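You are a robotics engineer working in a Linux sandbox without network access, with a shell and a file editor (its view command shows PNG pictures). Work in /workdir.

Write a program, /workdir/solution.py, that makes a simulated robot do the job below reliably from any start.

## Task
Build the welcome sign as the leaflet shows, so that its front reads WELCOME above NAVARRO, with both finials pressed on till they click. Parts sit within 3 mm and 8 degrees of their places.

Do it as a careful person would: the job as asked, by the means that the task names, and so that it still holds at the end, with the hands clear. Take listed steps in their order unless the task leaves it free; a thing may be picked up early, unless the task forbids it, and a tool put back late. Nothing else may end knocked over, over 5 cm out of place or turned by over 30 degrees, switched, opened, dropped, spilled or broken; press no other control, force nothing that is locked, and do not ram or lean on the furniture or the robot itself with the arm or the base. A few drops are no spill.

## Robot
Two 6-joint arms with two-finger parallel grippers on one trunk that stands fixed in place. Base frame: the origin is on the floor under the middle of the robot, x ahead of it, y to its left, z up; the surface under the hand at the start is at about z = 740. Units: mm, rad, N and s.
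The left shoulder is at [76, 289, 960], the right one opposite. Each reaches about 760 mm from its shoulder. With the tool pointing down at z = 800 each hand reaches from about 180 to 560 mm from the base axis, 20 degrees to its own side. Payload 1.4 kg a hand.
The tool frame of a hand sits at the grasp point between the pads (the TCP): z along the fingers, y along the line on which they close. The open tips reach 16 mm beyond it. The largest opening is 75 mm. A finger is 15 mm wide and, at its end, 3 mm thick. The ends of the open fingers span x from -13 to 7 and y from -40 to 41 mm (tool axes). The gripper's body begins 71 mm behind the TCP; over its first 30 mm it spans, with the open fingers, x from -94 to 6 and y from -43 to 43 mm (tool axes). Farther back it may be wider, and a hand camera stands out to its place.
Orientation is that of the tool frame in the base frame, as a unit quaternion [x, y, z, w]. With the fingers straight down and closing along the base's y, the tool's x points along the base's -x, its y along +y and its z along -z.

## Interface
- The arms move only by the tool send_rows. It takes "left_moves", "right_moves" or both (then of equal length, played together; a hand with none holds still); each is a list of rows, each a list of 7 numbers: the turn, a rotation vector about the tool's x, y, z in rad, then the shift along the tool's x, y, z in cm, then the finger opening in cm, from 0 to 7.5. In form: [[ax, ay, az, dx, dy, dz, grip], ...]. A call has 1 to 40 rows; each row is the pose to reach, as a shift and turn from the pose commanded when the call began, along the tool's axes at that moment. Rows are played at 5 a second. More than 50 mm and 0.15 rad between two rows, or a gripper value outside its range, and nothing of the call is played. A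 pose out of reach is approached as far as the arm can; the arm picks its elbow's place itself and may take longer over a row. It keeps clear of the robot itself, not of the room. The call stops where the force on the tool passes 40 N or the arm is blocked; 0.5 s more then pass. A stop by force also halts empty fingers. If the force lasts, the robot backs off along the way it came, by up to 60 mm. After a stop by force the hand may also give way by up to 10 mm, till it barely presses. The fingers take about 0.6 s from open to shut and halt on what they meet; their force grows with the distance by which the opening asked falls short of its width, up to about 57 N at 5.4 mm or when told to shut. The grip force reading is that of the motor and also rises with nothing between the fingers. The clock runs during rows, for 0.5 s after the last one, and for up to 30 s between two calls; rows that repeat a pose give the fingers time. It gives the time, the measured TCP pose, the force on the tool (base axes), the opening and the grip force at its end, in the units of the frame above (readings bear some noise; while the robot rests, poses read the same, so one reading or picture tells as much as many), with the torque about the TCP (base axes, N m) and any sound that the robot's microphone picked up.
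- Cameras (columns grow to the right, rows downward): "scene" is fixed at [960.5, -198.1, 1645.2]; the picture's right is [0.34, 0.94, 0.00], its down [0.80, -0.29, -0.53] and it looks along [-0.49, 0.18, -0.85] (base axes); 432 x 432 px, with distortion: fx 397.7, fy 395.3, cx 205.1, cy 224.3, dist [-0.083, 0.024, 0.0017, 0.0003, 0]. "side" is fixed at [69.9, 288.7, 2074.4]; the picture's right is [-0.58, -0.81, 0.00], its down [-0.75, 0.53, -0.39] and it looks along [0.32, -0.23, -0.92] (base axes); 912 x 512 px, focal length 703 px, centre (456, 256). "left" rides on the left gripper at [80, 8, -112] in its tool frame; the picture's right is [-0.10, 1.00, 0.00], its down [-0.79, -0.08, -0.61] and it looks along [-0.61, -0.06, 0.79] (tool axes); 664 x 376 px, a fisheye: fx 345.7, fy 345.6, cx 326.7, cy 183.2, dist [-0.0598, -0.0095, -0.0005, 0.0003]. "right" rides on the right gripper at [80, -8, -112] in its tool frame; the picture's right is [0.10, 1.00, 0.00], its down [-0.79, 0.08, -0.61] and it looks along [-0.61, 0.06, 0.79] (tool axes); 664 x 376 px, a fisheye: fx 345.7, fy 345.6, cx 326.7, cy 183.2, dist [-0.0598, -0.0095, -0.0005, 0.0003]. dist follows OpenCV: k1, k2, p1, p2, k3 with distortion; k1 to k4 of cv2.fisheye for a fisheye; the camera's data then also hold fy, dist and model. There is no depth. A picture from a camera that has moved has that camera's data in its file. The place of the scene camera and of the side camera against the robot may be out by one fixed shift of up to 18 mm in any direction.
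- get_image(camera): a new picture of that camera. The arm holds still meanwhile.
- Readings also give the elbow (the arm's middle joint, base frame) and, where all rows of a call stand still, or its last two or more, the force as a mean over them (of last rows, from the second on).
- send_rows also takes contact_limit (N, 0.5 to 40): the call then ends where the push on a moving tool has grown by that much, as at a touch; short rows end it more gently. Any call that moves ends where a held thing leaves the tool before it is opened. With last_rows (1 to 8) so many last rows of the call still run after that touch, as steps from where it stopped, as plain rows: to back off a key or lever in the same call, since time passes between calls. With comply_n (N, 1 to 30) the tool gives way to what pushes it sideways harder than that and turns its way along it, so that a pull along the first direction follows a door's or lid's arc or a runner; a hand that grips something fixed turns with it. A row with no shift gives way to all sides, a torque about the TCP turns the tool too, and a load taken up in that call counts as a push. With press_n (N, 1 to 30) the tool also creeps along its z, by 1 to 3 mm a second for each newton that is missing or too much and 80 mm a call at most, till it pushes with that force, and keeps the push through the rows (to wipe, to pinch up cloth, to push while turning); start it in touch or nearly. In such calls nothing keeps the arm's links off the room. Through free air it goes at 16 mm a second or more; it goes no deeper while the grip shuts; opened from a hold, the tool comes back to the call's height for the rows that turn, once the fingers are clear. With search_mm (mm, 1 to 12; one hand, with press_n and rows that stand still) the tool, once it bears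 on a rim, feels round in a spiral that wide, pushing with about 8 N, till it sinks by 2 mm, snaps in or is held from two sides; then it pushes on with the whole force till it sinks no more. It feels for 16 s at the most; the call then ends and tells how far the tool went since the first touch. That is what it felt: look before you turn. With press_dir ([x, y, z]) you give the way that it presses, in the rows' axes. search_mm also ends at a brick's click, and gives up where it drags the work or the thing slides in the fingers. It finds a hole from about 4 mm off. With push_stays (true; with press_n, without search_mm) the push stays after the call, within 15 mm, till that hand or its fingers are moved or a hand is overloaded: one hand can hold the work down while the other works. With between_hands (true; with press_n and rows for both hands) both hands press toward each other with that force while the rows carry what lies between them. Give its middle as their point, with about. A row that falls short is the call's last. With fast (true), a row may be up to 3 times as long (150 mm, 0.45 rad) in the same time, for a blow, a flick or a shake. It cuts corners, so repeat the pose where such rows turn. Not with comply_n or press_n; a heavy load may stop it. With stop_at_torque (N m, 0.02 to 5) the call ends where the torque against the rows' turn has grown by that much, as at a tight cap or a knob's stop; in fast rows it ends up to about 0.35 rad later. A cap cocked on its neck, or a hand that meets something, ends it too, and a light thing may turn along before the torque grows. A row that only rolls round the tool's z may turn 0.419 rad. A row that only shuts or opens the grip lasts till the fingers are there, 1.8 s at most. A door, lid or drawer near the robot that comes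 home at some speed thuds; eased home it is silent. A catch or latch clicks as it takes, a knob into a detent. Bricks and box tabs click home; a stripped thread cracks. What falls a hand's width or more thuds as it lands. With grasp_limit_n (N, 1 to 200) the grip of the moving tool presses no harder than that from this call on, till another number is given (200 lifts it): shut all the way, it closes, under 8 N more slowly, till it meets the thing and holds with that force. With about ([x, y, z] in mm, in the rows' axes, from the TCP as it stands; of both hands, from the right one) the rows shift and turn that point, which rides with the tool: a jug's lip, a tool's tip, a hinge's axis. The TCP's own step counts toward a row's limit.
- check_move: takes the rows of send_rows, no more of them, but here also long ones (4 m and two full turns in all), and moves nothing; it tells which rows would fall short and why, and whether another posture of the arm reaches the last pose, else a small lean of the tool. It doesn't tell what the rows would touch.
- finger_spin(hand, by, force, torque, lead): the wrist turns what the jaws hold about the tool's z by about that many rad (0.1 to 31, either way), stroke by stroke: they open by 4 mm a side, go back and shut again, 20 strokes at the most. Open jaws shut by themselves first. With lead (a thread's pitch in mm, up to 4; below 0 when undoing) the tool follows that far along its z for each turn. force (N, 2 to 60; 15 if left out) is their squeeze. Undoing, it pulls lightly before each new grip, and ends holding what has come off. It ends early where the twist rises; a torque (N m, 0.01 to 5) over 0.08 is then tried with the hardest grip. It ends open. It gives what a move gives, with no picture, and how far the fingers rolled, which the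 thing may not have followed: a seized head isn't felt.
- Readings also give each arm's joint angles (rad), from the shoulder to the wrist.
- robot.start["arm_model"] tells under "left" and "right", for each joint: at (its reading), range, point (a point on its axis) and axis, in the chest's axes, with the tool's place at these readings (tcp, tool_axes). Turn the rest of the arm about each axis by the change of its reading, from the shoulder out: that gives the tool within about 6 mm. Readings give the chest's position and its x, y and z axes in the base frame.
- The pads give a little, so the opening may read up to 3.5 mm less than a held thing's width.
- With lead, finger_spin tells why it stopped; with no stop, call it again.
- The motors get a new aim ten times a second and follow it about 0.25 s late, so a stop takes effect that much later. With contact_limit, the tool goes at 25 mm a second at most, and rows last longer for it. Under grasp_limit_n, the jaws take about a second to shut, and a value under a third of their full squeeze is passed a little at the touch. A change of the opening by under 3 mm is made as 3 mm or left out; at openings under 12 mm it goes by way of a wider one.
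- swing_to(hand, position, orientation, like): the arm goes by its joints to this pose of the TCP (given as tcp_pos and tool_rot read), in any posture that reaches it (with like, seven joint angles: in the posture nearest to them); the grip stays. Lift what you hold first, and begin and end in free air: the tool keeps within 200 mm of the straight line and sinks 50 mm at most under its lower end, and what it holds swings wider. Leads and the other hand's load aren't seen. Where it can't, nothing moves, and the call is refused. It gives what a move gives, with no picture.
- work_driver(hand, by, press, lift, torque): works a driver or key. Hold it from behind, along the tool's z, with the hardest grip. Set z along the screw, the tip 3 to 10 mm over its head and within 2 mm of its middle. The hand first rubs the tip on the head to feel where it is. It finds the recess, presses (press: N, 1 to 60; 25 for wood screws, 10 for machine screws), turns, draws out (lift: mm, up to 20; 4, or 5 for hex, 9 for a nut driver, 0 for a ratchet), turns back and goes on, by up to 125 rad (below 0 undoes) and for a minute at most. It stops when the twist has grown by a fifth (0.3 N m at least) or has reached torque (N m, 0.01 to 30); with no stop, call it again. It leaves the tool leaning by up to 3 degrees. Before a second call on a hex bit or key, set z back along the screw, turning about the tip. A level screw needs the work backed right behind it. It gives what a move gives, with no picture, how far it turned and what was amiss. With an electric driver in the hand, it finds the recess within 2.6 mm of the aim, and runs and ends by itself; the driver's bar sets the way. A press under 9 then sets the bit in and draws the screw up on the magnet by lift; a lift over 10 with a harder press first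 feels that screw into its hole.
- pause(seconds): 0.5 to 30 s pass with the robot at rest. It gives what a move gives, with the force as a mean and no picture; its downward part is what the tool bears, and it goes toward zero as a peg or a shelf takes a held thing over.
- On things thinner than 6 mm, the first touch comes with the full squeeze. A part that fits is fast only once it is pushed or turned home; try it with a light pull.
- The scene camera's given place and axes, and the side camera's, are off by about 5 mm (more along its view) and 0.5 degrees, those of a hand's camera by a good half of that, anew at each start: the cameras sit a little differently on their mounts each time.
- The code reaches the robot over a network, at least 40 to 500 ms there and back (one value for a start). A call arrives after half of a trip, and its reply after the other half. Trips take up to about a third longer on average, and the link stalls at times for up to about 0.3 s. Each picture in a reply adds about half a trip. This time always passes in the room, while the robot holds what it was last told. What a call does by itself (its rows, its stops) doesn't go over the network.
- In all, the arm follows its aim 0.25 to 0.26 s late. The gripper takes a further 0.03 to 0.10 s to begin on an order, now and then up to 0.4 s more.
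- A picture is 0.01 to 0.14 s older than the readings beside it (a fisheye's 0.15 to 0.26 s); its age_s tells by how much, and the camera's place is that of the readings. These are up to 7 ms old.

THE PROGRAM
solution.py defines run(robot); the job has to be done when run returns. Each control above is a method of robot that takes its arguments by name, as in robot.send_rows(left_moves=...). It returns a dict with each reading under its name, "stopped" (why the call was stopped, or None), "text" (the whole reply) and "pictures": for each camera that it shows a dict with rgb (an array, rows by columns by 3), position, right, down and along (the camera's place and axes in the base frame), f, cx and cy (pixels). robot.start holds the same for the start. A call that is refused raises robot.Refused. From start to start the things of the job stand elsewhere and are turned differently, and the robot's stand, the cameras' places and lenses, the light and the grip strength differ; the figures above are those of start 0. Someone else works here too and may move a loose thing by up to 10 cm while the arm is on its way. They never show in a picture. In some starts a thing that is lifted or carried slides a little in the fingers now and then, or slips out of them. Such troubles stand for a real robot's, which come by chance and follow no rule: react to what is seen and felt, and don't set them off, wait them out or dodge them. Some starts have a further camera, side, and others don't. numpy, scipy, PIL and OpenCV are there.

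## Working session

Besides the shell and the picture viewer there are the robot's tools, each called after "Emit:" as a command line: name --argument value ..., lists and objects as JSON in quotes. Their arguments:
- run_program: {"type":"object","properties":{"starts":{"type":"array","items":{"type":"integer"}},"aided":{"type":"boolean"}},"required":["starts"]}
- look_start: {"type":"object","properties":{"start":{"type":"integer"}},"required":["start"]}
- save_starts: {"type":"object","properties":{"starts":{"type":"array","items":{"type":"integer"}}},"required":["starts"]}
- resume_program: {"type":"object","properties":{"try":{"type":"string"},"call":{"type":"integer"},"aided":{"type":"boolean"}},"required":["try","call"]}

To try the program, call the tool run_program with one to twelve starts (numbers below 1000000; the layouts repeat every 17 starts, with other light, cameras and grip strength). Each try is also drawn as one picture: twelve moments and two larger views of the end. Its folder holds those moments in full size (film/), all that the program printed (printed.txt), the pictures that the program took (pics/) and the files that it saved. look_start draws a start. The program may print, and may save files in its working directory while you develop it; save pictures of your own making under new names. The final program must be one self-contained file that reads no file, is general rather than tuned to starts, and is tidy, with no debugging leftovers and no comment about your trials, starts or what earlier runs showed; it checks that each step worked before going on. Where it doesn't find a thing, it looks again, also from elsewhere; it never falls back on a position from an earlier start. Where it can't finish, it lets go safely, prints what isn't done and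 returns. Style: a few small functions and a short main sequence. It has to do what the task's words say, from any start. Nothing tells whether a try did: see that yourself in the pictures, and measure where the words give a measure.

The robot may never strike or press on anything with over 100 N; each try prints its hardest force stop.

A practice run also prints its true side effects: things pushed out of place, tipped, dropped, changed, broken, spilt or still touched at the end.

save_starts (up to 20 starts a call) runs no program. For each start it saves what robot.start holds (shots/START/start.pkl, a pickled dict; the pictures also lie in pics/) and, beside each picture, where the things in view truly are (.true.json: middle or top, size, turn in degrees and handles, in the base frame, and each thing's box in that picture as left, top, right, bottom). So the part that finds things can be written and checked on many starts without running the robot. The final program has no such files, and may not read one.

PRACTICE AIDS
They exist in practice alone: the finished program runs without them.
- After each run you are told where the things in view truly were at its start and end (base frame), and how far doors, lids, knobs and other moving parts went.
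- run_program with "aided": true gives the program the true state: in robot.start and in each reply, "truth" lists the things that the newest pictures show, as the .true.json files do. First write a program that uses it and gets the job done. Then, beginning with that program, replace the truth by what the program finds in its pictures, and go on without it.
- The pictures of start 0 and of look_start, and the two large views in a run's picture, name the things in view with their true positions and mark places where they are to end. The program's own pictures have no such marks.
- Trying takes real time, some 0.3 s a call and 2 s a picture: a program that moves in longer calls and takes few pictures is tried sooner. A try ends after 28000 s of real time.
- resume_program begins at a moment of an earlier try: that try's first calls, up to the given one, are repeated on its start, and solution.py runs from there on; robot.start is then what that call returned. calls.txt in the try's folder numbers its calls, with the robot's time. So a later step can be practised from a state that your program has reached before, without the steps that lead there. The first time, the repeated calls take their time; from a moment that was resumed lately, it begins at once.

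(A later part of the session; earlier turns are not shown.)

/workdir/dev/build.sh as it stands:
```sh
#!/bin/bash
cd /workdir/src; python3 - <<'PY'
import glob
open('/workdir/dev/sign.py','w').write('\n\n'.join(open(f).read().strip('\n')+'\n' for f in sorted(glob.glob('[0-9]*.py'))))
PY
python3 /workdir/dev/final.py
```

```bash
cd /workdir/src; cat 60_plan.py 80_main.py
```

```text
# ---------------------------------------------------------------- choosing an arm, a hold and a way

PAD = np.array([-3.0, 0.0, 9.0])


class Hold:
    """A way to grip a part: the pose of the pads on it, and how wide it is there.

    Only a hold that is final suits the part's place in the sign.
    """

    def __init__(self, pads, width, cost, final=False):
        self.grip = pads @ shift(*-PAD)
        self.width, self.opening, self.cost, self.final = width, width + 16, cost, final


def holds_around(z, reach, axes, width, cost=2):
    """Holds from all round the y axes of these turns, with the pads drawn toward the hand."""
    facings = [axis @ turn(y=lean) for axis in axes for lean in np.arange(0, 360, 7.5)]
    return [Hold(shift(*[0, 0, z] - np.clip(1.6 * facing[:3, 2], -1, 1) * reach) @ facing, width, cost) for facing in facings]


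def slot_pinch(y, lean):
    """The hold on what lies between two slots, with a fingertip's corner as deep in each as it goes."""
    slope = np.tan(np.radians(lean))
    depth = SLOT[1] / (slope + 1 / slope)
    corner = aim((0, y - SLOT[1] / 2 + depth * slope, -depth), 90, lean)
    return Hold(corner @ shift(*PAD - [6.5, 0, 16]), 2 * PITCH - SLOT[0], abs(lean - 30) / 10, lean < 51)


HOLDS = {
    BLOCK: [Hold(aim((0, 0, 40), 90, lean), 32, abs(lean - 25) / 10 + 12 * (lean > 35), True) for lean in range(15, 46, 5)]
    + [hold for axes, width in (([turn(z=90), turn(z=-90)], 32), ([turn(), turn(z=180)], 16), ([FORWARD, BACKWARD], 46))
       for hold in holds_around(23, (10, 5, 17), axes, width)],
    POST: [Hold(aim((0, 0, 58), 90, lean), 24, abs(lean - 19) / 4 + 25 * (lean > 25), True) for lean in range(15, 36, 5)]
    + holds_around(58, (3, 3, 8), [turn()], 24)
    + [Hold(aim((0, 0, 103), yaw, lean), 10, 3) for yaw in range(0, 90, 15) for lean in range(10, 140, 10)],
    FINIAL: [Hold(aim((0, 0, BALL_Z), 90, lean), 24, abs(lean - 20) / 5, True) for lean in range(10, 36, 5)]
    + holds_around(BALL_Z, 0, [turn()], 24) + holds_around(BALL_Z, 0, [turn(x=-25), turn(x=25)], 24, 4)
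    + holds_around(18.5, 0, [FORWARD, BACKWARD], 37, 6)[::48],
    RAIL: [slot_pinch(0, lean) for lean in (25, 30, 35, 40, 45, 52)] + [Hold(aim((0, 0, -8), 0, lean), 32, 3) for lean in range(-10, 41, 10)]
    + [Hold(shift(z=-11) @ side @ aim((0, 0, 10), 0, lean), 22, 3) for side in (FORWARD, BACKWARD) for lean in range(-10, 41, 10)],
    BASE: [slot_pinch(-ROW_Y, lean) for lean in range(25, 51, 5)]}


def hover_over(shape, where, tool):
    """The pose short of a grip from which the camera sees the part, with the fingers clear above it."""
    back = tool @ shift(z=-15)
    tips = apply(back, [(6.5, 0, 16), (-11, 0, 16)])[:, 2].min()
    return shift(z=max(apply(where, shape.points)[:, 2].max() + 14 - tips, 15)) @ back


def clears_table(arm, tools, opening):
    """Which of the tool poses point downward, with the hand and its camera above the table."""
    corners = np.vstack([hand_corners(opening), apply(arm.mount, CAMERA_CORNERS)])
    return (tools[..., 2, 2] < -0.2) & ((tools[..., 2, :3] @ corners.T).min(-1) + tools[..., 2, 3] > TABLE)


def free_places(scene, part, keep_clear=()):
    """Poses on the table where the part would rest with room around it."""
    shape, rail = part.shape, part.shape is RAIL
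    free = np.uint8((scene.from_edge > (8 if rail else 25)) & (scene.from_leaflet > 20))
    for other in [*scene.others(part), *keep_clear]:
        outline = (apply(other.pose, other.shape.points)[:, :2] - [MAP_X[0], MAP_Y[0]]) / CELL
        cv2.fillConvexPoly(free, cv2.convexHull(np.int32(outline.round())), 0)
    room = depth_in(free > 0)
    lying = [turn(x=86), turn(x=-86)] if shape is FINIAL else [FORWARD, BACKWARD] + [SIDEWAYS, inv(SIDEWAYS)] * (shape is BLOCK)
    facings = [np.eye(4)] + lying * bool(tilt(part.pose) > 45)
    spine = np.c_[np.linspace(-160, 160, 17) * rail, np.zeros((17, 2))]
    x, y, yaw = DICE.uniform((230, -480, -np.pi), (620, 480, np.pi), (40000 if rail else 8000, 3)).T
    if rail:  # there is mostly a strip of room in front of the base
        x[::10], y[::10], _ = apply(scene.base.pose, DICE.uniform((-120, -220, 0), (120, -80, 0), (4000, 3))).T
        yaw[::10] = np.radians(DICE.normal(heading(scene.base.pose), 5, 4000))
    along = np.stack([x[:, None] + spine[:, 0] * np.cos(yaw)[:, None], y[:, None] + spine[:, 0] * np.sin(yaw)[:, None]], -1)
    roomy = np.flatnonzero(on_map(room, along).min(1) > (27 if rail else 42 if len(facings) == 1 else 70))
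    return [shift(x[i], y[i], TABLE) @ turn(z=np.degrees(yaw[i])) @ resting(shape, facings[i % len(facings)])
            for i in roomy[:1600 * min(len(facings), 3) // len(shape.turns)]]


class Route:
    """The cheapest chain of grips that takes a part to its target, by way of places on the table.

    Without a target, any of the places will do. arm, hold, start and end tell the first move.
    """

    def __init__(self, scene, part, target=None, places=(), tolls=0.0):
        self.scene, self.part, self.aimed = scene, part, target is not None
        self.poses = np.array([part.pose, *places] + [target] * self.aimed)[:, None] @ part.shape.turns
        self.options = list(itertools.product(scene.arms, HOLDS[part.shape]))
        self.tolls = np.zeros(len(self.poses))
        self.tolls[1:1 + len(places)] = tolls
        self.costs = np.stack([self.reach_costs(arm, hold) for arm, hold in self.options], -1)
        self.total, checked = np.inf, set()
        while len(checked) < 1000:
            total, chain = self.cheapest()
            if total == np.inf:
                return
            if checked.issuperset(chain):
                self.total, self.arrives = total, len(chain) == 2
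                self.arm, self.hold = self.options[chain[0][2]]
                self.start, self.end = (self.poses[entry[:2]] for entry in chain[:2])
                return
            for entry in set(chain) - checked:
                checked.add(entry)
                self.costs[entry] += self.room_cost(*entry)
            self.costs[tuple(zip(*checked))] -= 0.03  # in time, what is known to work wins over what might

    def __bool__(self):
        return bool(self.total < np.inf)

    def reach_costs(self, arm, hold):
        """What this arm and hold cost at each pose, going by the joints and the table alone."""
        tools = self.poses @ hold.grip
        costs = np.full(tools.shape[:2], np.inf, np.float32)
        usable = clears_table(arm, tools, hold.opening)
        if self.aimed:  # the sign's ends are too far off for the other hand to work at
            usable[-1] &= hold.final and (self.part.shape in (BLOCK, RAIL, BASE) or arm is self.scene.nearer_arm(self.poses[-1, 0, :3, 3]))
        leeway = arm.leeway(tools[usable])
        cost = hold.cost + 3 * self.scene.tried.count((arm, hold))
        costs[usable] = np.where(leeway > 1, cost + 5 * ramp(leeway, 22, 1) ** 2, np.inf)
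        return costs

    def room_cost(self, place, variant, option):
        (arm, hold), where = self.options[option], self.poses[place, variant]
        tool = where @ hold.grip
        hover = hover_over(self.part.shape, where, tool)
        if self.aimed and place == len(self.poses) - 1:
            clear = self.scene.room_for_hand(arm, tool, hold.width, [self.part, self.scene.base, *self.scene.all(RAIL)]) > -3
            return 0 if clear and arm.leeway(np.array([tool, shift(z=20) @ tool])).min() > 8 else np.inf
        room = min(self.scene.room_for_hand(arm, blend(tool, hover, t), hold.opening, [self.part]) for t in (0, 0.5, 1))
        return 6 * ramp(room, 12, 2) if room > 2 and arm.leeway(hover) > -3 else np.inf

    def cheapest(self):
        """The cost of the cheapest way, and the (place, variant, option) of each pick and each put on it."""
        costs = self.costs.min(1)
        totals, trail, chains = np.r_[0, np.full(len(costs) - 1, np.inf)], [], []
        for _ in range(6 if self.aimed and len(costs) > 2 else 1):
            picks = totals[:, None] + costs
            puts = picks.min(0) + costs + 15 + self.tolls[:, None]
            trail.append((picks.argmin(0), puts.argmin(1)))
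            totals = np.r_[np.inf, puts.min(1)[1:]]
            place, chain = len(costs) - 1 if self.aimed else totals.argmin(), []
            total = totals[place]
            for sources, options in trail[::-1]:
                option = options[place]
                chain = [(p, self.costs[p, :, option].argmin(), option) for p in (sources[option], place)] + chain
                place = sources[option]
            chains.append((total, chain))
        return min(chains, key=lambda found: found[0])


def route_to(scene, parts, target):
    """The first of these parts that can go straight to the target with ease, else the cheapest way of any."""
    for part in parts:
        route = Route(scene, part, target)
        if route.total < 36:
            return route
    routes = []
    for part in parts:
        places = free_places(scene, part)
        routes.append(Route(scene, part, target, places, [np.linalg.norm(p[:2, 3] - part.middle[:2]) / 200 for p in places]))
    return min(routes, key=lambda route: route.total)


def route_aside(scene, part, keep_clear):
    """The way to a handy free place that is clear of these parts."""
    places = free_places(scene, part, keep_clear)
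    handy = np.array([350, 0] if part.shape is RAIL else [420, np.sign(part.middle[1]) * 330])
    tolls = [np.linalg.norm(p[:2, 3] - handy) / 40 + np.abs(np.cos(np.radians(heading(p)))) * 4 for p in places]
    return Route(scene, part, None, places, tolls)


def room_to_set_down(scene, arm, where):
    """The least of the joints' leeway and the hand's room, with the held part at this pose."""
    tool = where @ inv(arm.held.local)
    return min(arm.leeway(tool), scene.room_for_hand(arm, tool, arm.opening + 14))


def place_for_held(scene, arm):
    """The nearest free place where the hand can set its part down: as it is held or, failing that, as it was taken."""
    part = arm.held
    for part.local in (part.local, inv(arm.hold.grip)):
        places = (np.array(free_places(scene, part))[:, None] @ part.shape.turns).reshape(-1, 4, 4)
        tools = places @ inv(part.local)
        far = np.linalg.norm(places[:, :2, 3] - part.middle[:2], axis=1) + 200 * ramp(arm.leeway(tools), 25, 3)
        usable = np.flatnonzero(clears_table(arm, tools, arm.opening + 14) & (arm.leeway(tools) > 3))
        for where in places[usable[np.argsort(far[usable])[:300]]]:
            if room_to_set_down(scene, arm, where) > 3:
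                return where
    raise Trouble(f"there is no place to put the {part} down")


def base_move(scene):
    """Where to draw the base so that both hands reach all of it, and the poses it passes; None if it lies well."""
    start, best = scene.base.pose, (np.inf, None)
    fixed = scene.all(HOLDER) + scene.all(POST)
    goals = [shift(x, y, TABLE + 26) @ turn(z=yaw) for x in range(440, 530, 20) for y in range(-60, 101, 20) for yaw in (-100, -90, -80)]
    for goal in [start] + goals:
        cost = max(goal[0, 3] - 450, 0) * 1.5 + abs(goal[1, 3]) * 0.4 + abs(heading(goal) + 90) + 55 * (goal is not start)
        if cost < best[0] and on_map(scene.from_edge, apply(goal, BASE.points)).min() > 20:
            passed = [Part(BASE, blend(start, goal, share)) for share in np.linspace(0.1, 1, 8)] if goal is not start else []
            cost += sum(1000 if part in fixed else 25 for part in in_the_way(scene, passed))
            best = min(best, (cost, passed), key=lambda option: option[0])
    return best[1]


def in_the_way(scene, passed):
    return [part for part in scene.others(scene.base) if any(
        distances(apply(part.pose, part.shape.points), ghost).min() < min(7, distances(apply(part.pose, part.shape.points), scene.base).min() - 1)
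        for ghost in passed)]
# ---------------------------------------------------------------- the job

PATIENCE = 20  # so many steps may go wrong before the job is given up


def draw_base_near(scene):
    """Takes one step toward having the base within easy reach; False if there is none to take."""
    passed = base_move(scene)
    for part in in_the_way(scene, passed):
        route = route_aside(scene, part, passed)
        if route:
            relocate(scene, route)
            return True
    route = Route(scene, scene.base, passed[-1].pose) if passed and not in_the_way(scene, passed) else None
    if route:
        draw_base(scene, route)
    return bool(route)


def sits_at(part, seat):
    """Whether a loose part has come to sit in this seat."""
    misses = [step_of(inv(seat) @ part.pose @ turned) for turned in part.shape.turns]
    return any(np.linalg.norm(miss[:2]) < 6 and abs(miss[2]) < 4 and np.linalg.norm(miss[3:]) < 10 for miss in misses)


def advance(scene):
    """Makes the next move of the assembly."""
    if len(steps_left(scene)) == len(STEPS) and draw_base_near(scene):
        return
    for finial in scene.all(FINIAL):
        if finial.host and not finial.clicked:
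            return press_home(scene, finial)
    if not steps_left(scene):
        return inspect(scene)
    shape, letter, host, local = steps_left(scene)[0]
    host = scene.all(host)[0]
    loose = sorted((part for part in scene.all(shape) if part.letter == letter and not part.host), key=lambda part: -part.middle[1])
    for part in loose:
        if sits_at(part, host.pose @ local):
            return part.put(host.pose @ local, host)
    route = route_to(scene, loose, host.pose @ local)
    if not route:
        return make_room(scene, loose[0])
    if not route.arrives:
        return relocate(scene, route)
    pick_up(scene, route)
    seat(scene, route.arm, host, local, inv(host.pose @ local) @ route.end)


def make_room(scene, part):
    """Moves a neighbour away from a part that no hand can take; if that cannot be, the part is looked for anew."""
    loose = [other for other in scene.others(part, scene.base) if not other.host and other.shape is not HOLDER]
    gaps = {other: distances(apply(part.pose, part.shape.points), other).min() for other in loose}
    for other in sorted((other for other in loose if gaps[other] < 60), key=gaps.get):
        route = route_aside(scene, other, [Part(BASE, level(part.pose, TABLE))])
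        if route:
            return relocate(scene, route)
    scene.forget(part)
    raise Trouble(f"no hand can bring the {part} to its place")


def inspect(scene):
    """Looks at both rows from the front, and raises Trouble unless each letter stands in its slot and reads right."""
    for host, y in ((scene.base, -ROW_Y), (scene.all(RAIL)[0], 0)):
        middle = apply(host.pose, [0, y, 15])
        arm = scene.nearer_arm(middle)
        goals = [looking_at(arm, middle, heading(scene.base.pose) + 90, lean, DICE.uniform(220, 250)) for lean in range(25, 50, 5)]
        arm.grip = OPEN
        travel(scene, arm, next((goal for goal in goals if arm.leeway(goal) > 5), goals[-1]))
        view = arm.look()
        for block in (block for block in scene.all(BLOCK) if block.host is host):
            check_seat(scene, view, block, 3)
            scores = letter_scores(view, block.pose, scene.others(block))
            log("   reads", block, list(GLYPHS)[scores.argmax()], scores.max())
            if scores[list(GLYPHS).index(block.letter)] < scores.max() - 0.2:
                raise Stuck(f"the {block} does not read right")
    scene.finished = True


def free_hands(scene):
    """Frees the hands after a step that went wrong. A part that is still gripped is set down on the table."""
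    for arm in scene.arms:
        if arm.held is scene.base:
            arm.held = scene.base.put(scene.base.pose)
        if arm.held and arm.opening < EMPTY:
            scene.forget(arm.held)
        if arm.held:
            arm.move(shift(z=30) @ arm.goal, 12)
            put_down(scene, arm, place_for_held(scene, arm))
        if arm.grip == 0 or scene.room_for_hand(arm, arm.goal, arm.opening) < 10:
            open_and_rise(arm)


def assemble(scene):
    """Works through the steps. After one that went wrong, the hands are freed and the base is located anew."""
    troubles, shaken = 0, False
    while not scene.finished:
        try:
            if shaken:
                free_hands(scene)
                locate_base(scene, look_at(scene, scene.nearer_arm(scene.base.middle), [scene.base.middle]))
            shaken = False
            survey(scene)
            advance(scene)
            scene.tried.clear()
        except Trouble as trouble:
            log("TROUBLE", trouble)
            troubles, shaken = troubles + 1, True
            if troubles > PATIENCE:
                raise Stuck(trouble) from trouble


def clear_away(scene):
    """Empties both hands and takes them away from the sign."""
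    for _ in range(3):
        with contextlib.suppress(Trouble):
            free_hands(scene)
            for arm in scene.arms:
                travel(scene, arm, arm.rest)
            return


def run(robot):
    arms = [Arm(robot, "left", 1), Arm(robot, "right", -1)]
    try:
        scene = Scene(arms, calibrate(arms))
    except Trouble as trouble:
        return print(f"The sign is not begun: {trouble}.")
    try:
        assemble(scene)
        print("The sign is built.")
    except Stuck as reason:
        left = [f"{shape.name} {letter}".strip() for shape, letter, _, _ in steps_left(scene)]
        print(f"The sign is not done: {reason}. Still to be put in: {', '.join(left) or 'nothing'}.")
    finally:
        clear_away(scene)
```

```bash
cd /workdir/src; cat 70_moves.py; cat ../dev/final.py; cat ../dev/full.py; cat ../dev/harness.py
```

```text
# ---------------------------------------------------------------- taking and leaving parts

DOWN = np.array([0.0, 0.0, -1.0])


def sight(scene, view, part, doubt, shape=None, axes=np.eye(3), guesses=(), sure=0.78):
    """Corrects a part's pose from a view; False if the view does not show it there.

    Unless the fit is sure, the further guesses are tried too, and one that is clearly better is taken.
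    """
    shape = shape or part.shape
    others = [other for other in scene.others(part) if not (other.shape is POST and shape is not part.shape)]
    near, far = (Fit([view], shape, part.pose, np.multiply(doubt, times), others, axes) for times in (1, 2.5))
    best = far if far.share > near.share + 0.07 else near
    if not best.good(sure, 18):
        fits = (Fit([view], shape, guess, np.multiply(doubt, 2), others, axes) for guess in guesses)
        better = [fit for fit in fits if fit.good(max(best.share + 0.1, 0.68), 18) and fit.met > 1.1 * best.met]
        best = max(better, key=lambda fit: fit.met, default=best)
    log("   sight", part, step_of(inv(part.pose) @ best.pose), best.share, best.count)
    seen = best.good(shape.least - 0.1, 18)
    if seen:
        part.put(best.pose, part.host)
    return seen


def slots_off(part):
    """The poses of a part with slots that differ from the known one by whole slots, and so look much like it."""
    return [part.pose @ shift(PITCH * i) for i in (-3, -2, -1, 1, 2, 3) if part.shape.holes]


def sight_held(scene, arm, view):
    """Corrects the held part's pose in the hand, where it may have slid or turned; False if it is not seen there."""
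    slides = [view.tool @ shift(*PAD) @ turn(y=angle) @ shift(*[0, 0, slide] - PAD) @ arm.held.local
              for angle in (0, 12, -12, 24, -24, 36, -36) for slide in (0, 8)]
    return sight(scene, view, arm.held, (2, 0.5, 2, 0.6, 2.5, 0.6), None, view.tool[:3, :3], slides[1:], 0.64)


def check_hold(scene, arm, view):
    """Raises Trouble unless the view shows the held part much as it was taken."""
    seen = sight_held(scene, arm, view)
    slide = step_of(shift(*-PAD) @ arm.held.local @ arm.hold.grip @ shift(*PAD))
    if not seen or np.linalg.norm(slide[:3]) > 9 or np.linalg.norm(slide[3:]) > 15:
        raise Trouble(f"the {arm.held} has slid in the fingers")


def sight_host(scene, view, host, shape=None):
    """Corrects the pose of the sign, going by its base or by the rail on it."""
    base, local = scene.base, host.local
    base.put(level(base.pose, TABLE + 26))
    if not sight(scene, view, host, (3, 3, 2, 0.4, 0.4, 1), shape, guesses=slots_off(host)):
        raise Trouble(f"the {host} is not where it was")
    if host is not base:
        base.put(host.pose @ inv(local))
        host.local = local


def find_again(scene, view, part):
    """Makes sure of a part, and of a block's letter, from close by."""
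    if part is scene.base:
        return sight_host(scene, view, part)
    if part.host:
        return check_seat(scene, view, part, 8)
    slant = 0.5 if tilt(part.pose) < 3 else 2
    before, doubt = part.middle, (4, 4, 2, slant, slant, 2 if part.shape is RAIL else 7)
    if not sight(scene, view, part, doubt, guesses=slots_off(part), sure=0.85) or np.linalg.norm(part.middle - before) > 14:
        scene.forget(part)
        raise Trouble(f"the {part} is not where it was")
    if part.shape is BLOCK:
        letter, scores = part.letter, np.array([letter_scores(view, part.pose @ flip, scene.others(part)) for flip in FLIPS])
        if scores.max() > max(scores[0].max(), 0) + 0.2:
            scene.forget(part)
            raise Trouble(f"the {part} is the other way round")
        part.scores = part.scores + scores[0]
        scene.name_letters()
        if part.letter != letter:
            raise Trouble(f"the {letter} reads {part.letter} from close by")
    scene.review(view, part)


def take(scene, arm, part, hold, start):
    """Grips the part where it stands; start is its pose as the hold counts it."""
    log("take", part, arm.name, start, "lean", 180 - tilt(start @ hold.grip), "final", hold.final)
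    part.put(start, part.host)
    scene.tried.append((arm, hold))
    arm.grip = hold.opening
    travel(scene, arm, hover_over(part.shape, part.pose, part.pose @ hold.grip))
    arm.settle(arm.goal)
    find_again(scene, arm.look(), part)
    grip = part.pose @ hold.grip
    if np.linalg.norm(grip[:3, 3] - (start @ hold.grip)[:3, 3]) > 16 or scene.room_for_hand(arm, grip, hold.opening, [part]) < -2:
        raise Trouble(f"the {part} has to be taken another way")
    pinch = part.shape in (BASE, RAIL)
    arm.feel((shift(z=10) @ grip, NO_FORCE, row_count(arm.goal, grip, 20)), (grip, DOWN * 2 * pinch, 3), calm=5 + 3 * pinch, shake=0.5)
    log("   at grip", step_of(inv(arm.pose) @ grip))
    arm.set_grip(0)
    log("   gripped", arm.opening, step_of(inv(arm.pose) @ grip))
    if abs(arm.opening + 1 - hold.width) > 2.5:
        raise Trouble(f"the fingers closed to {arm.opening:.0f} mm on the {part}")
    part.put(arm.pose @ nudge(step_of(inv(arm.pose) @ grip) * [1, 0, 1, 0, 1, 0]) @ inv(hold.grip), arm)
    arm.held, arm.hold = part, hold


def pick_up(scene, route):
    take(scene, route.arm, route.part, route.hold, route.start)
    route.arm.move(shift(z=30) @ route.arm.goal, 12)
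    (check_hold if route.aimed and route.arrives else sight_held)(scene, route.arm, route.arm.look())


def let_go(arm, spare, host=None):
    """Takes the strain out of the arm, opens the fingers by a little and draws them off upward."""
    part = arm.held
    arm.feel((arm.pose, NO_FORCE, 2), shake=0.4, calm=3)
    part.put(part.pose, host)
    arm.held = None
    arm.set_grip(arm.opening + spare)
    arm.move(shift(z=hover_over(part.shape, part.pose, arm.goal)[2, 3] - arm.goal[2, 3] + 8) @ arm.goal, 10)


def put_down(scene, arm, where):
    """Sets the held part on the table. If it cannot be set down squarely, it has to be looked for afterwards."""
    part = arm.held
    if room_to_set_down(scene, arm, where) < -3:
        where = place_for_held(scene, arm)
    planned = part.local
    travel(scene, arm, shift(z=25) @ where @ inv(planned))
    square = sight_held(scene, arm, arm.look()) and room_to_set_down(scene, arm, where) >= -3
    part.local = part.local if square else planned
    arm.settle(shift(z=8) @ where @ inv(part.local))
    goal = where @ inv(part.local)
    for _ in range(3):
        arm.feel((goal, 2.5 * DOWN, 5), shake=0.5, calm=5)
        drop = goal[2, 3] - arm.pose[2, 3]
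        log("   sunk", drop)
        if drop < 2:
            break
        goal = shift(z=-drop) @ goal
    let_go(arm, 14)
    part.put(shift(*(part.middle - Part(part.shape, where).middle)[:2]) @ where)
    if not square:
        scene.forget(part)


def relocate(scene, route):
    pick_up(scene, route)
    log("   to", route.end)
    put_down(scene, route.arm, route.end)


def draw_base(scene, route):
    """Slides the base over the table."""
    arm = route.arm
    take(scene, arm, scene.base, route.hold, route.start)
    goal = route.end @ inv(scene.base.local)
    pull = 4 * unit(goal[:3, 3] - arm.goal[:3, 3]) + DOWN
    arm.feel((arm.goal, pull, 3), (goal, pull, row_count(arm.goal, goal, 12)), shake=0, calm=1)
    let_go(arm, 16)
    locate_base(scene, look_at(scene, arm, [scene.base.middle]))
    if np.linalg.norm((scene.base.pose - route.end)[:3, 3]) > 35:
        raise Trouble("the base did not follow the hand")


# ---------------------------------------------------------------- seating parts in the sign

def line_up(scene, arm, host, offset, shape=None):
    """Brings the held part to a pose against its host, going by the camera."""
    part = arm.held
    travel(scene, arm, shift(z=10) @ host.pose @ offset @ inv(part.local))
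    for attempt in range(5):
        view = arm.look()
        check_hold(scene, arm, view)
        sight_host(scene, view, host, shape)
        miss = step_of(inv(host.pose @ offset) @ part.pose)
        log("   miss", miss)
        if attempt and np.linalg.norm(miss[:3] * [1, 1, 0.8]) < 2 + attempt / 2:
            return
        arm.settle(host.pose @ offset @ inv(part.local))
    raise Trouble(f"the {part} cannot be lined up with its place")


def short_of(part, seat):
    """How far a part stands above its seat; of the rail, each of the two ends."""
    ends = np.array([(-POST_X, 0, 0), (POST_X, 0, 0)]) * (part.shape is RAIL)
    return apply(inv(seat) @ part.pose, ends)[:, 2]


def slide_in(scene, arm, host, local):
    """Sets a corner of a block or post into its hole, slides it to the hole's corner, rights it and pushes it home."""
    part = arm.held
    half, depth, roll, past = ((16, 8), SLOT_DEPTH, 5, 0.6) if part.shape is BLOCK else ((7.8, 7.8), TENON, 10, 2)
    corner = np.array([half[0], -half[1], 0])

    def tipped(x, y, z, share=1.0):
        return local @ shift(*corner + [x, y, z + depth]) @ turn(x=11 * share, y=roll * share) @ shift(*-corner)

    def step(offset, push, rows):
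        return host.pose @ offset @ inv(part.local), host.pose[:3, :3] @ push, rows

    line_up(scene, arm, host, tipped(-2.5, 4, 5))
    lever = apply(part.pose, corner) - arm.pose[:3, 3]
    arm.feel(step(tipped(-2.5, 4, -2), (0, 0, -1.5), 4), step(tipped(0.4, 3, -2.5), (1.2, 0, -1.5), 5),
             step(tipped(0.4, -past, -3.5), (1, -1.5, -2), 6), step(tipped(0.3, -past, -7, 0), (0.5, -0.7, -2.5), 9),
             step(local @ shift(y=-past / 2), (0, 0, -4), 5), lever=lever, calm=6)


PECKS = np.vstack([np.zeros((1, 2)), 1.9 * circle(6)[1][[0, 3, 1, 4, 2, 5], :2], 3.6 * circle(9)[1][:, :2]])


def lower_over(scene, arm, host, local):
    """Sets the rail or a finial onto the pins. An end that rests on its pin is lifted and tried a little aside."""
    part, rail = arm.held, arm.held.shape is RAIL
    top, ends, resting_ends = PIN_END + (22 if rail else 2), np.zeros((2, 2)), np.ones(2, bool)

    def step(offset, push, rows):
        return host.pose @ local @ offset @ inv(part.local), push * DOWN, rows

    line_up(scene, arm, host, local @ shift(z=top + 7), BASE_WITH_POSTS if rail else RAIL_WITH_PINS)
    for x, y in PECKS:
        ends[:, 0], ends[resting_ends, 1] = x if resting_ends.all() else ends[0, 0], y
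        aside = shift(*ends.mean(0)) @ turn(z=np.degrees((ends[1, 1] - ends[0, 1]) / (2 * POST_X)))
        arm.feel(step(shift(z=top + 5) @ aside, 0, 4), step(shift(z=top - 9) @ aside, 0.5, 9), calm=3)
        resting_ends = short_of(part, host.pose @ local) > top - 4
        log("   peck", ends.ravel(), short_of(part, host.pose @ local))
        if not resting_ends.any():
            return arm.feel(step(shift(z=0 if rail else 2), 3, 14 if rail else 3), calm=5)


SEATING = {  # the way in, how far the part may stop short, and how far the fingers have room to open
    BLOCK: (slide_in, 3, 5.5), POST: (slide_in, 3, 12), RAIL: (lower_over, 4, 14), FINIAL: (lower_over, 6.5, 10)}


def seat(scene, arm, host, local, turned):
    """Puts the held part, turned that way, into its place in the sign, lets go and checks that it sits there."""
    part = arm.held
    way_in, short, spare = SEATING[part.shape]
    for attempt in range(4):
        way_in(scene, arm, host, local @ shift(*DICE.normal(size=2) * 0.5 * attempt) @ turned)
        log("   seated?", step_of(inv(host.pose @ local @ turned) @ part.pose))
        if short_of(part, host.pose @ local).mean() < short:
            part.put(host.pose @ local @ turned, arm)
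            let_go(arm, spare, host)
            part.local = local
            return check_seat(scene, arm.look(), part, 5) if part.shape is not FINIAL else None
        arm.move(shift(z=25) @ arm.pose, 10)
    raise Trouble(f"the {part} does not go into its place")


def check_seat(scene, view, part, allowed):
    """Raises Trouble, and counts the part as loose, unless the view shows it in its place within so many mm."""
    local = part.local
    sight_host(scene, view, part.host)
    if not sight(scene, view, part, (1.5, 1.5, 2, 2, 2, 2)):
        scene.forget(part)
        raise Trouble(f"the {part} is not in its place")
    miss = step_of(inv(local) @ part.local)
    log("   sits", part, miss)
    if abs(miss[2]) > allowed or (np.abs(miss[3:5]).max() > 7 and part.shape is not FINIAL):
        part.put(part.pose)
        raise Trouble(f"the {part} does not sit right")
    part.local = local


def press_home(scene, finial):
    """Grips a finial on its pin with the nearer arm, which is the stiffer, and presses ever harder till it clicks."""
    arm, rail, local = scene.nearer_arm(finial.middle), finial.host, finial.local
    start = shift(*finial.pose[:3, 3]) @ turn(z=bearing(arm, finial.middle) - 90)
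    holds = [Hold(aim((0, 0, BALL_Z + 1), 90, lean), 24, 0) for lean in range(8, 41, 3)]
    take(scene, arm, finial, next((hold for hold in holds if arm.leeway(start @ hold.grip) > 8), holds[-1]), start)
    grip, arm.heard, arm.held = arm.pose, "", None
    finial.put(rail.pose @ local, rail)
    for force in (12, 20, 26, 31, 35, 39):
        arm.feel((grip, force * DOWN, 4), shake=0.4, calm=3)
        log("   pressed", force, (arm.pose - grip)[:3, 3], arm.reply[arm.name + "_ft_force"], arm.heard)
        finial.clicked = "snap" in arm.heard or "click" in arm.heard
        if finial.clicked:
            break
    arm.feel((grip, NO_FORCE, 6), shake=0.4, calm=3)
    open_and_rise(arm)
    if not finial.clicked:
        raise Trouble("the finial did not click")


def open_and_rise(arm):
    if arm.grip == 0:
        arm.set_grip(min(arm.opening + 14, OPEN))
    arm.move(shift(z=45) @ arm.goal, 12)
"writes dev/final_solution.py: sign.py without its development logging"
import re, ast
s = open('/workdir/dev/sign.py').read()
s = s.replace('def log(*words):\n    pass\n\n\n', '')
s = ''.join(l for l in s.splitlines(True) if not re.match(r'\s*log\(', l))
assert not re.search(r'(?<![.\w])log\(', s)
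ast.parse(s)
open('/workdir/dev/final_solution.py', 'w').write(s)
import sys; sys.path.insert(0,'/workdir/dev')
from harness import *
def run(robot):
    w=setup(robot); checkpoints(); quiet(sign.run,w)
"development wrapper: logging, call counting, saved views"
import sys; sys.path.insert(0,'/workdir/dev')
from dbg import *
import os
class Wrap:
    def __init__(s,robot,n=0): s._r=robot; s.start=robot.start; s.Refused=robot.Refused; s.n=n; s.t=0; s.truth=robot.start.get('truth')
    def __getstate__(s): return {'n':s.n}
    def __getattr__(s,name):
        if name.startswith('_'): raise AttributeError(name)
        def f(**kw):
            s.n+=1
            try: r=getattr(s._r,name)(**kw)
            except s.Refused as e: print(f'[{s.n}] REFUSED',name,e); raise
            s.t=r.get('t',s.t); s.truth=r.get('truth',s.truth)
            extra={k:v for k,v in r.items() if k not in KNOWN and 'allow a turn' not in k and 'mean force' not in k}
            extra={k:v for k,v in extra.items() if not k.startswith('stop')}
            if r['stopped'] or extra: print(f'[{s.n}] {name} stopped={str(r["stopped"])[:110]} {str(extra)[:170]}')
            return r
        return f
KNOWN={'stopped','text','t','pictures','taken','truth','chest position','chest axes'}|{h+k for h in('left','right') for k in ('_tcp_pos','_tool_rot','_ft_force','_wrist_torque','_gripper_width','_finger_force','_joint angles','_elbow')}
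W=None
def fmt(w):
    if isinstance(w,np.ndarray) and w.shape==(4,4): return f'{w[:3,3].round(1)}/{heading(w):.1f}/{tilt(w):.1f}'
    if isinstance(w,(float,np.floating)): return f'{w:.2f}'
    return str(w)
def log(*w): print(f'[{W.n} {W.t:.0f}s]',*map(fmt,w),flush=True)
def setup(robot,n=0):
    global W
    W=Wrap(robot,n); sign.log=log
    old=Arm.look; os.makedirs('views',exist_ok=True)
    def look(arm):
        v=old(arm); v.n=W.n
        pickle.dump(dict(camera=v.camera,table=arm.table,mount=arm.mount,opening=arm.opening,name=arm.name,read=v.read),open(f'views/{W.n:03d}.pkl','wb')); return v
    Arm.look=look
    return W
def save(name,obj): pickle.dump((W.n,obj),open(f'{name}.pkl','wb')); log('saved',name)
def restore(path,robot):
    n,obj=pickle.load(open(path,'rb')); w=setup(robot,n); return w,obj
import traceback
def checkpoints():
    "saves the scene before each task step as sNNN.pkl (NNN = call number)"
    for name in ('advance',):
        def wrap(f,name=name):
            def g(scene):
                pickle.dump((W.n,scene),open(f's{W.n:04d}.pkl','wb')); log('==',name,len(steps_left(scene)))
                if len(steps_left(scene))<=STOP[0]: raise Stuck('stop for dev')
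                return f(scene)
            return g
        setattr(sign,name,wrap(getattr(sign,name)))
STOP=[-1]
def resumed(robot,run,n):
    w,scene=restore(f'/workdir/runs/{run}/s{n:04d}.pkl',robot)
    for a in scene.arms: a.robot=w; a.strain=getattr(a,'strain',0); a.heard=''
    scene.tried=[]; scene.finished=False
    for p in scene.parts: p.clicked=getattr(p,'clicked',False)
    checkpoints(); return w,scene
def quiet(f,*a):
    "prints to a file only; the last lines go to the reply"
    import contextlib
    with open('log.txt','w',buffering=1) as out, contextlib.redirect_stdout(out):
        try: f(*a)
        except Stuck as e: print('STUCK',e)
        except Exception: traceback.print_exc(file=out)
    L=open('log.txt').read().splitlines()
    print('\n'.join(l[:150] for l in [l for l in L[:-2] if 'TROUBLE' in l or 'not done' in l][-8:]+L[-2:]))

def drops(plan,seed=0):
    "dev only: lets go of the held part at a random moment of its carry; plan(part, count of lifts) says when"
    rng=np.random.default_rng(seed); old=Arm.play; state={'held':None,'rows':None,'n':0}
    def play(arm,angles):
        if arm.held is not state['held'] and (arm.held or arm is state.get('arm')):
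            state.update(held=arm.held,arm=arm,rows=None)
            if arm.held and arm.held.shape is not BASE:
                state['n']+=1; state['rows']=plan(arm.held,state['n'],rng)
        if arm.held and state['rows'] is not None:
            k=state['rows']
            if k>=len(angles): state['rows']-=len(angles)
            else:
                state['rows']=None; part=arm.held
                if k>1: old(arm,angles[:k-1])
                arm.grip=arm.opening+6; arm.held=None
                old(arm,angles[max(k-1,0):k+2]); log('DEV DROP',part,part.pose)
                arm.grip=0; old(arm,[angles[min(k+1,len(angles)-1)]]*3); arm.held=part; arm.goal=arm.corrected(arm.command,arm.error)
                raise Trouble('dev drop')
        return old(arm,angles)
    Arm.play=play
```

```bash
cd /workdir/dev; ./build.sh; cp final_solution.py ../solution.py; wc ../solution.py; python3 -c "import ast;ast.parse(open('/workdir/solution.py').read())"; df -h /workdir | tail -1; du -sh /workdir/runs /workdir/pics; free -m
```

```text
 1934 11990 93546 ../solution.py
/dev/vda        252G  5.9G   76G   8% /
4.4G	/workdir/runs
4.0K	/workdir/pics
               total        used        free      shared  buff/cache   available
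Mem:            3984         389        3024          13         813        3595
Swap:              0           0           0
```

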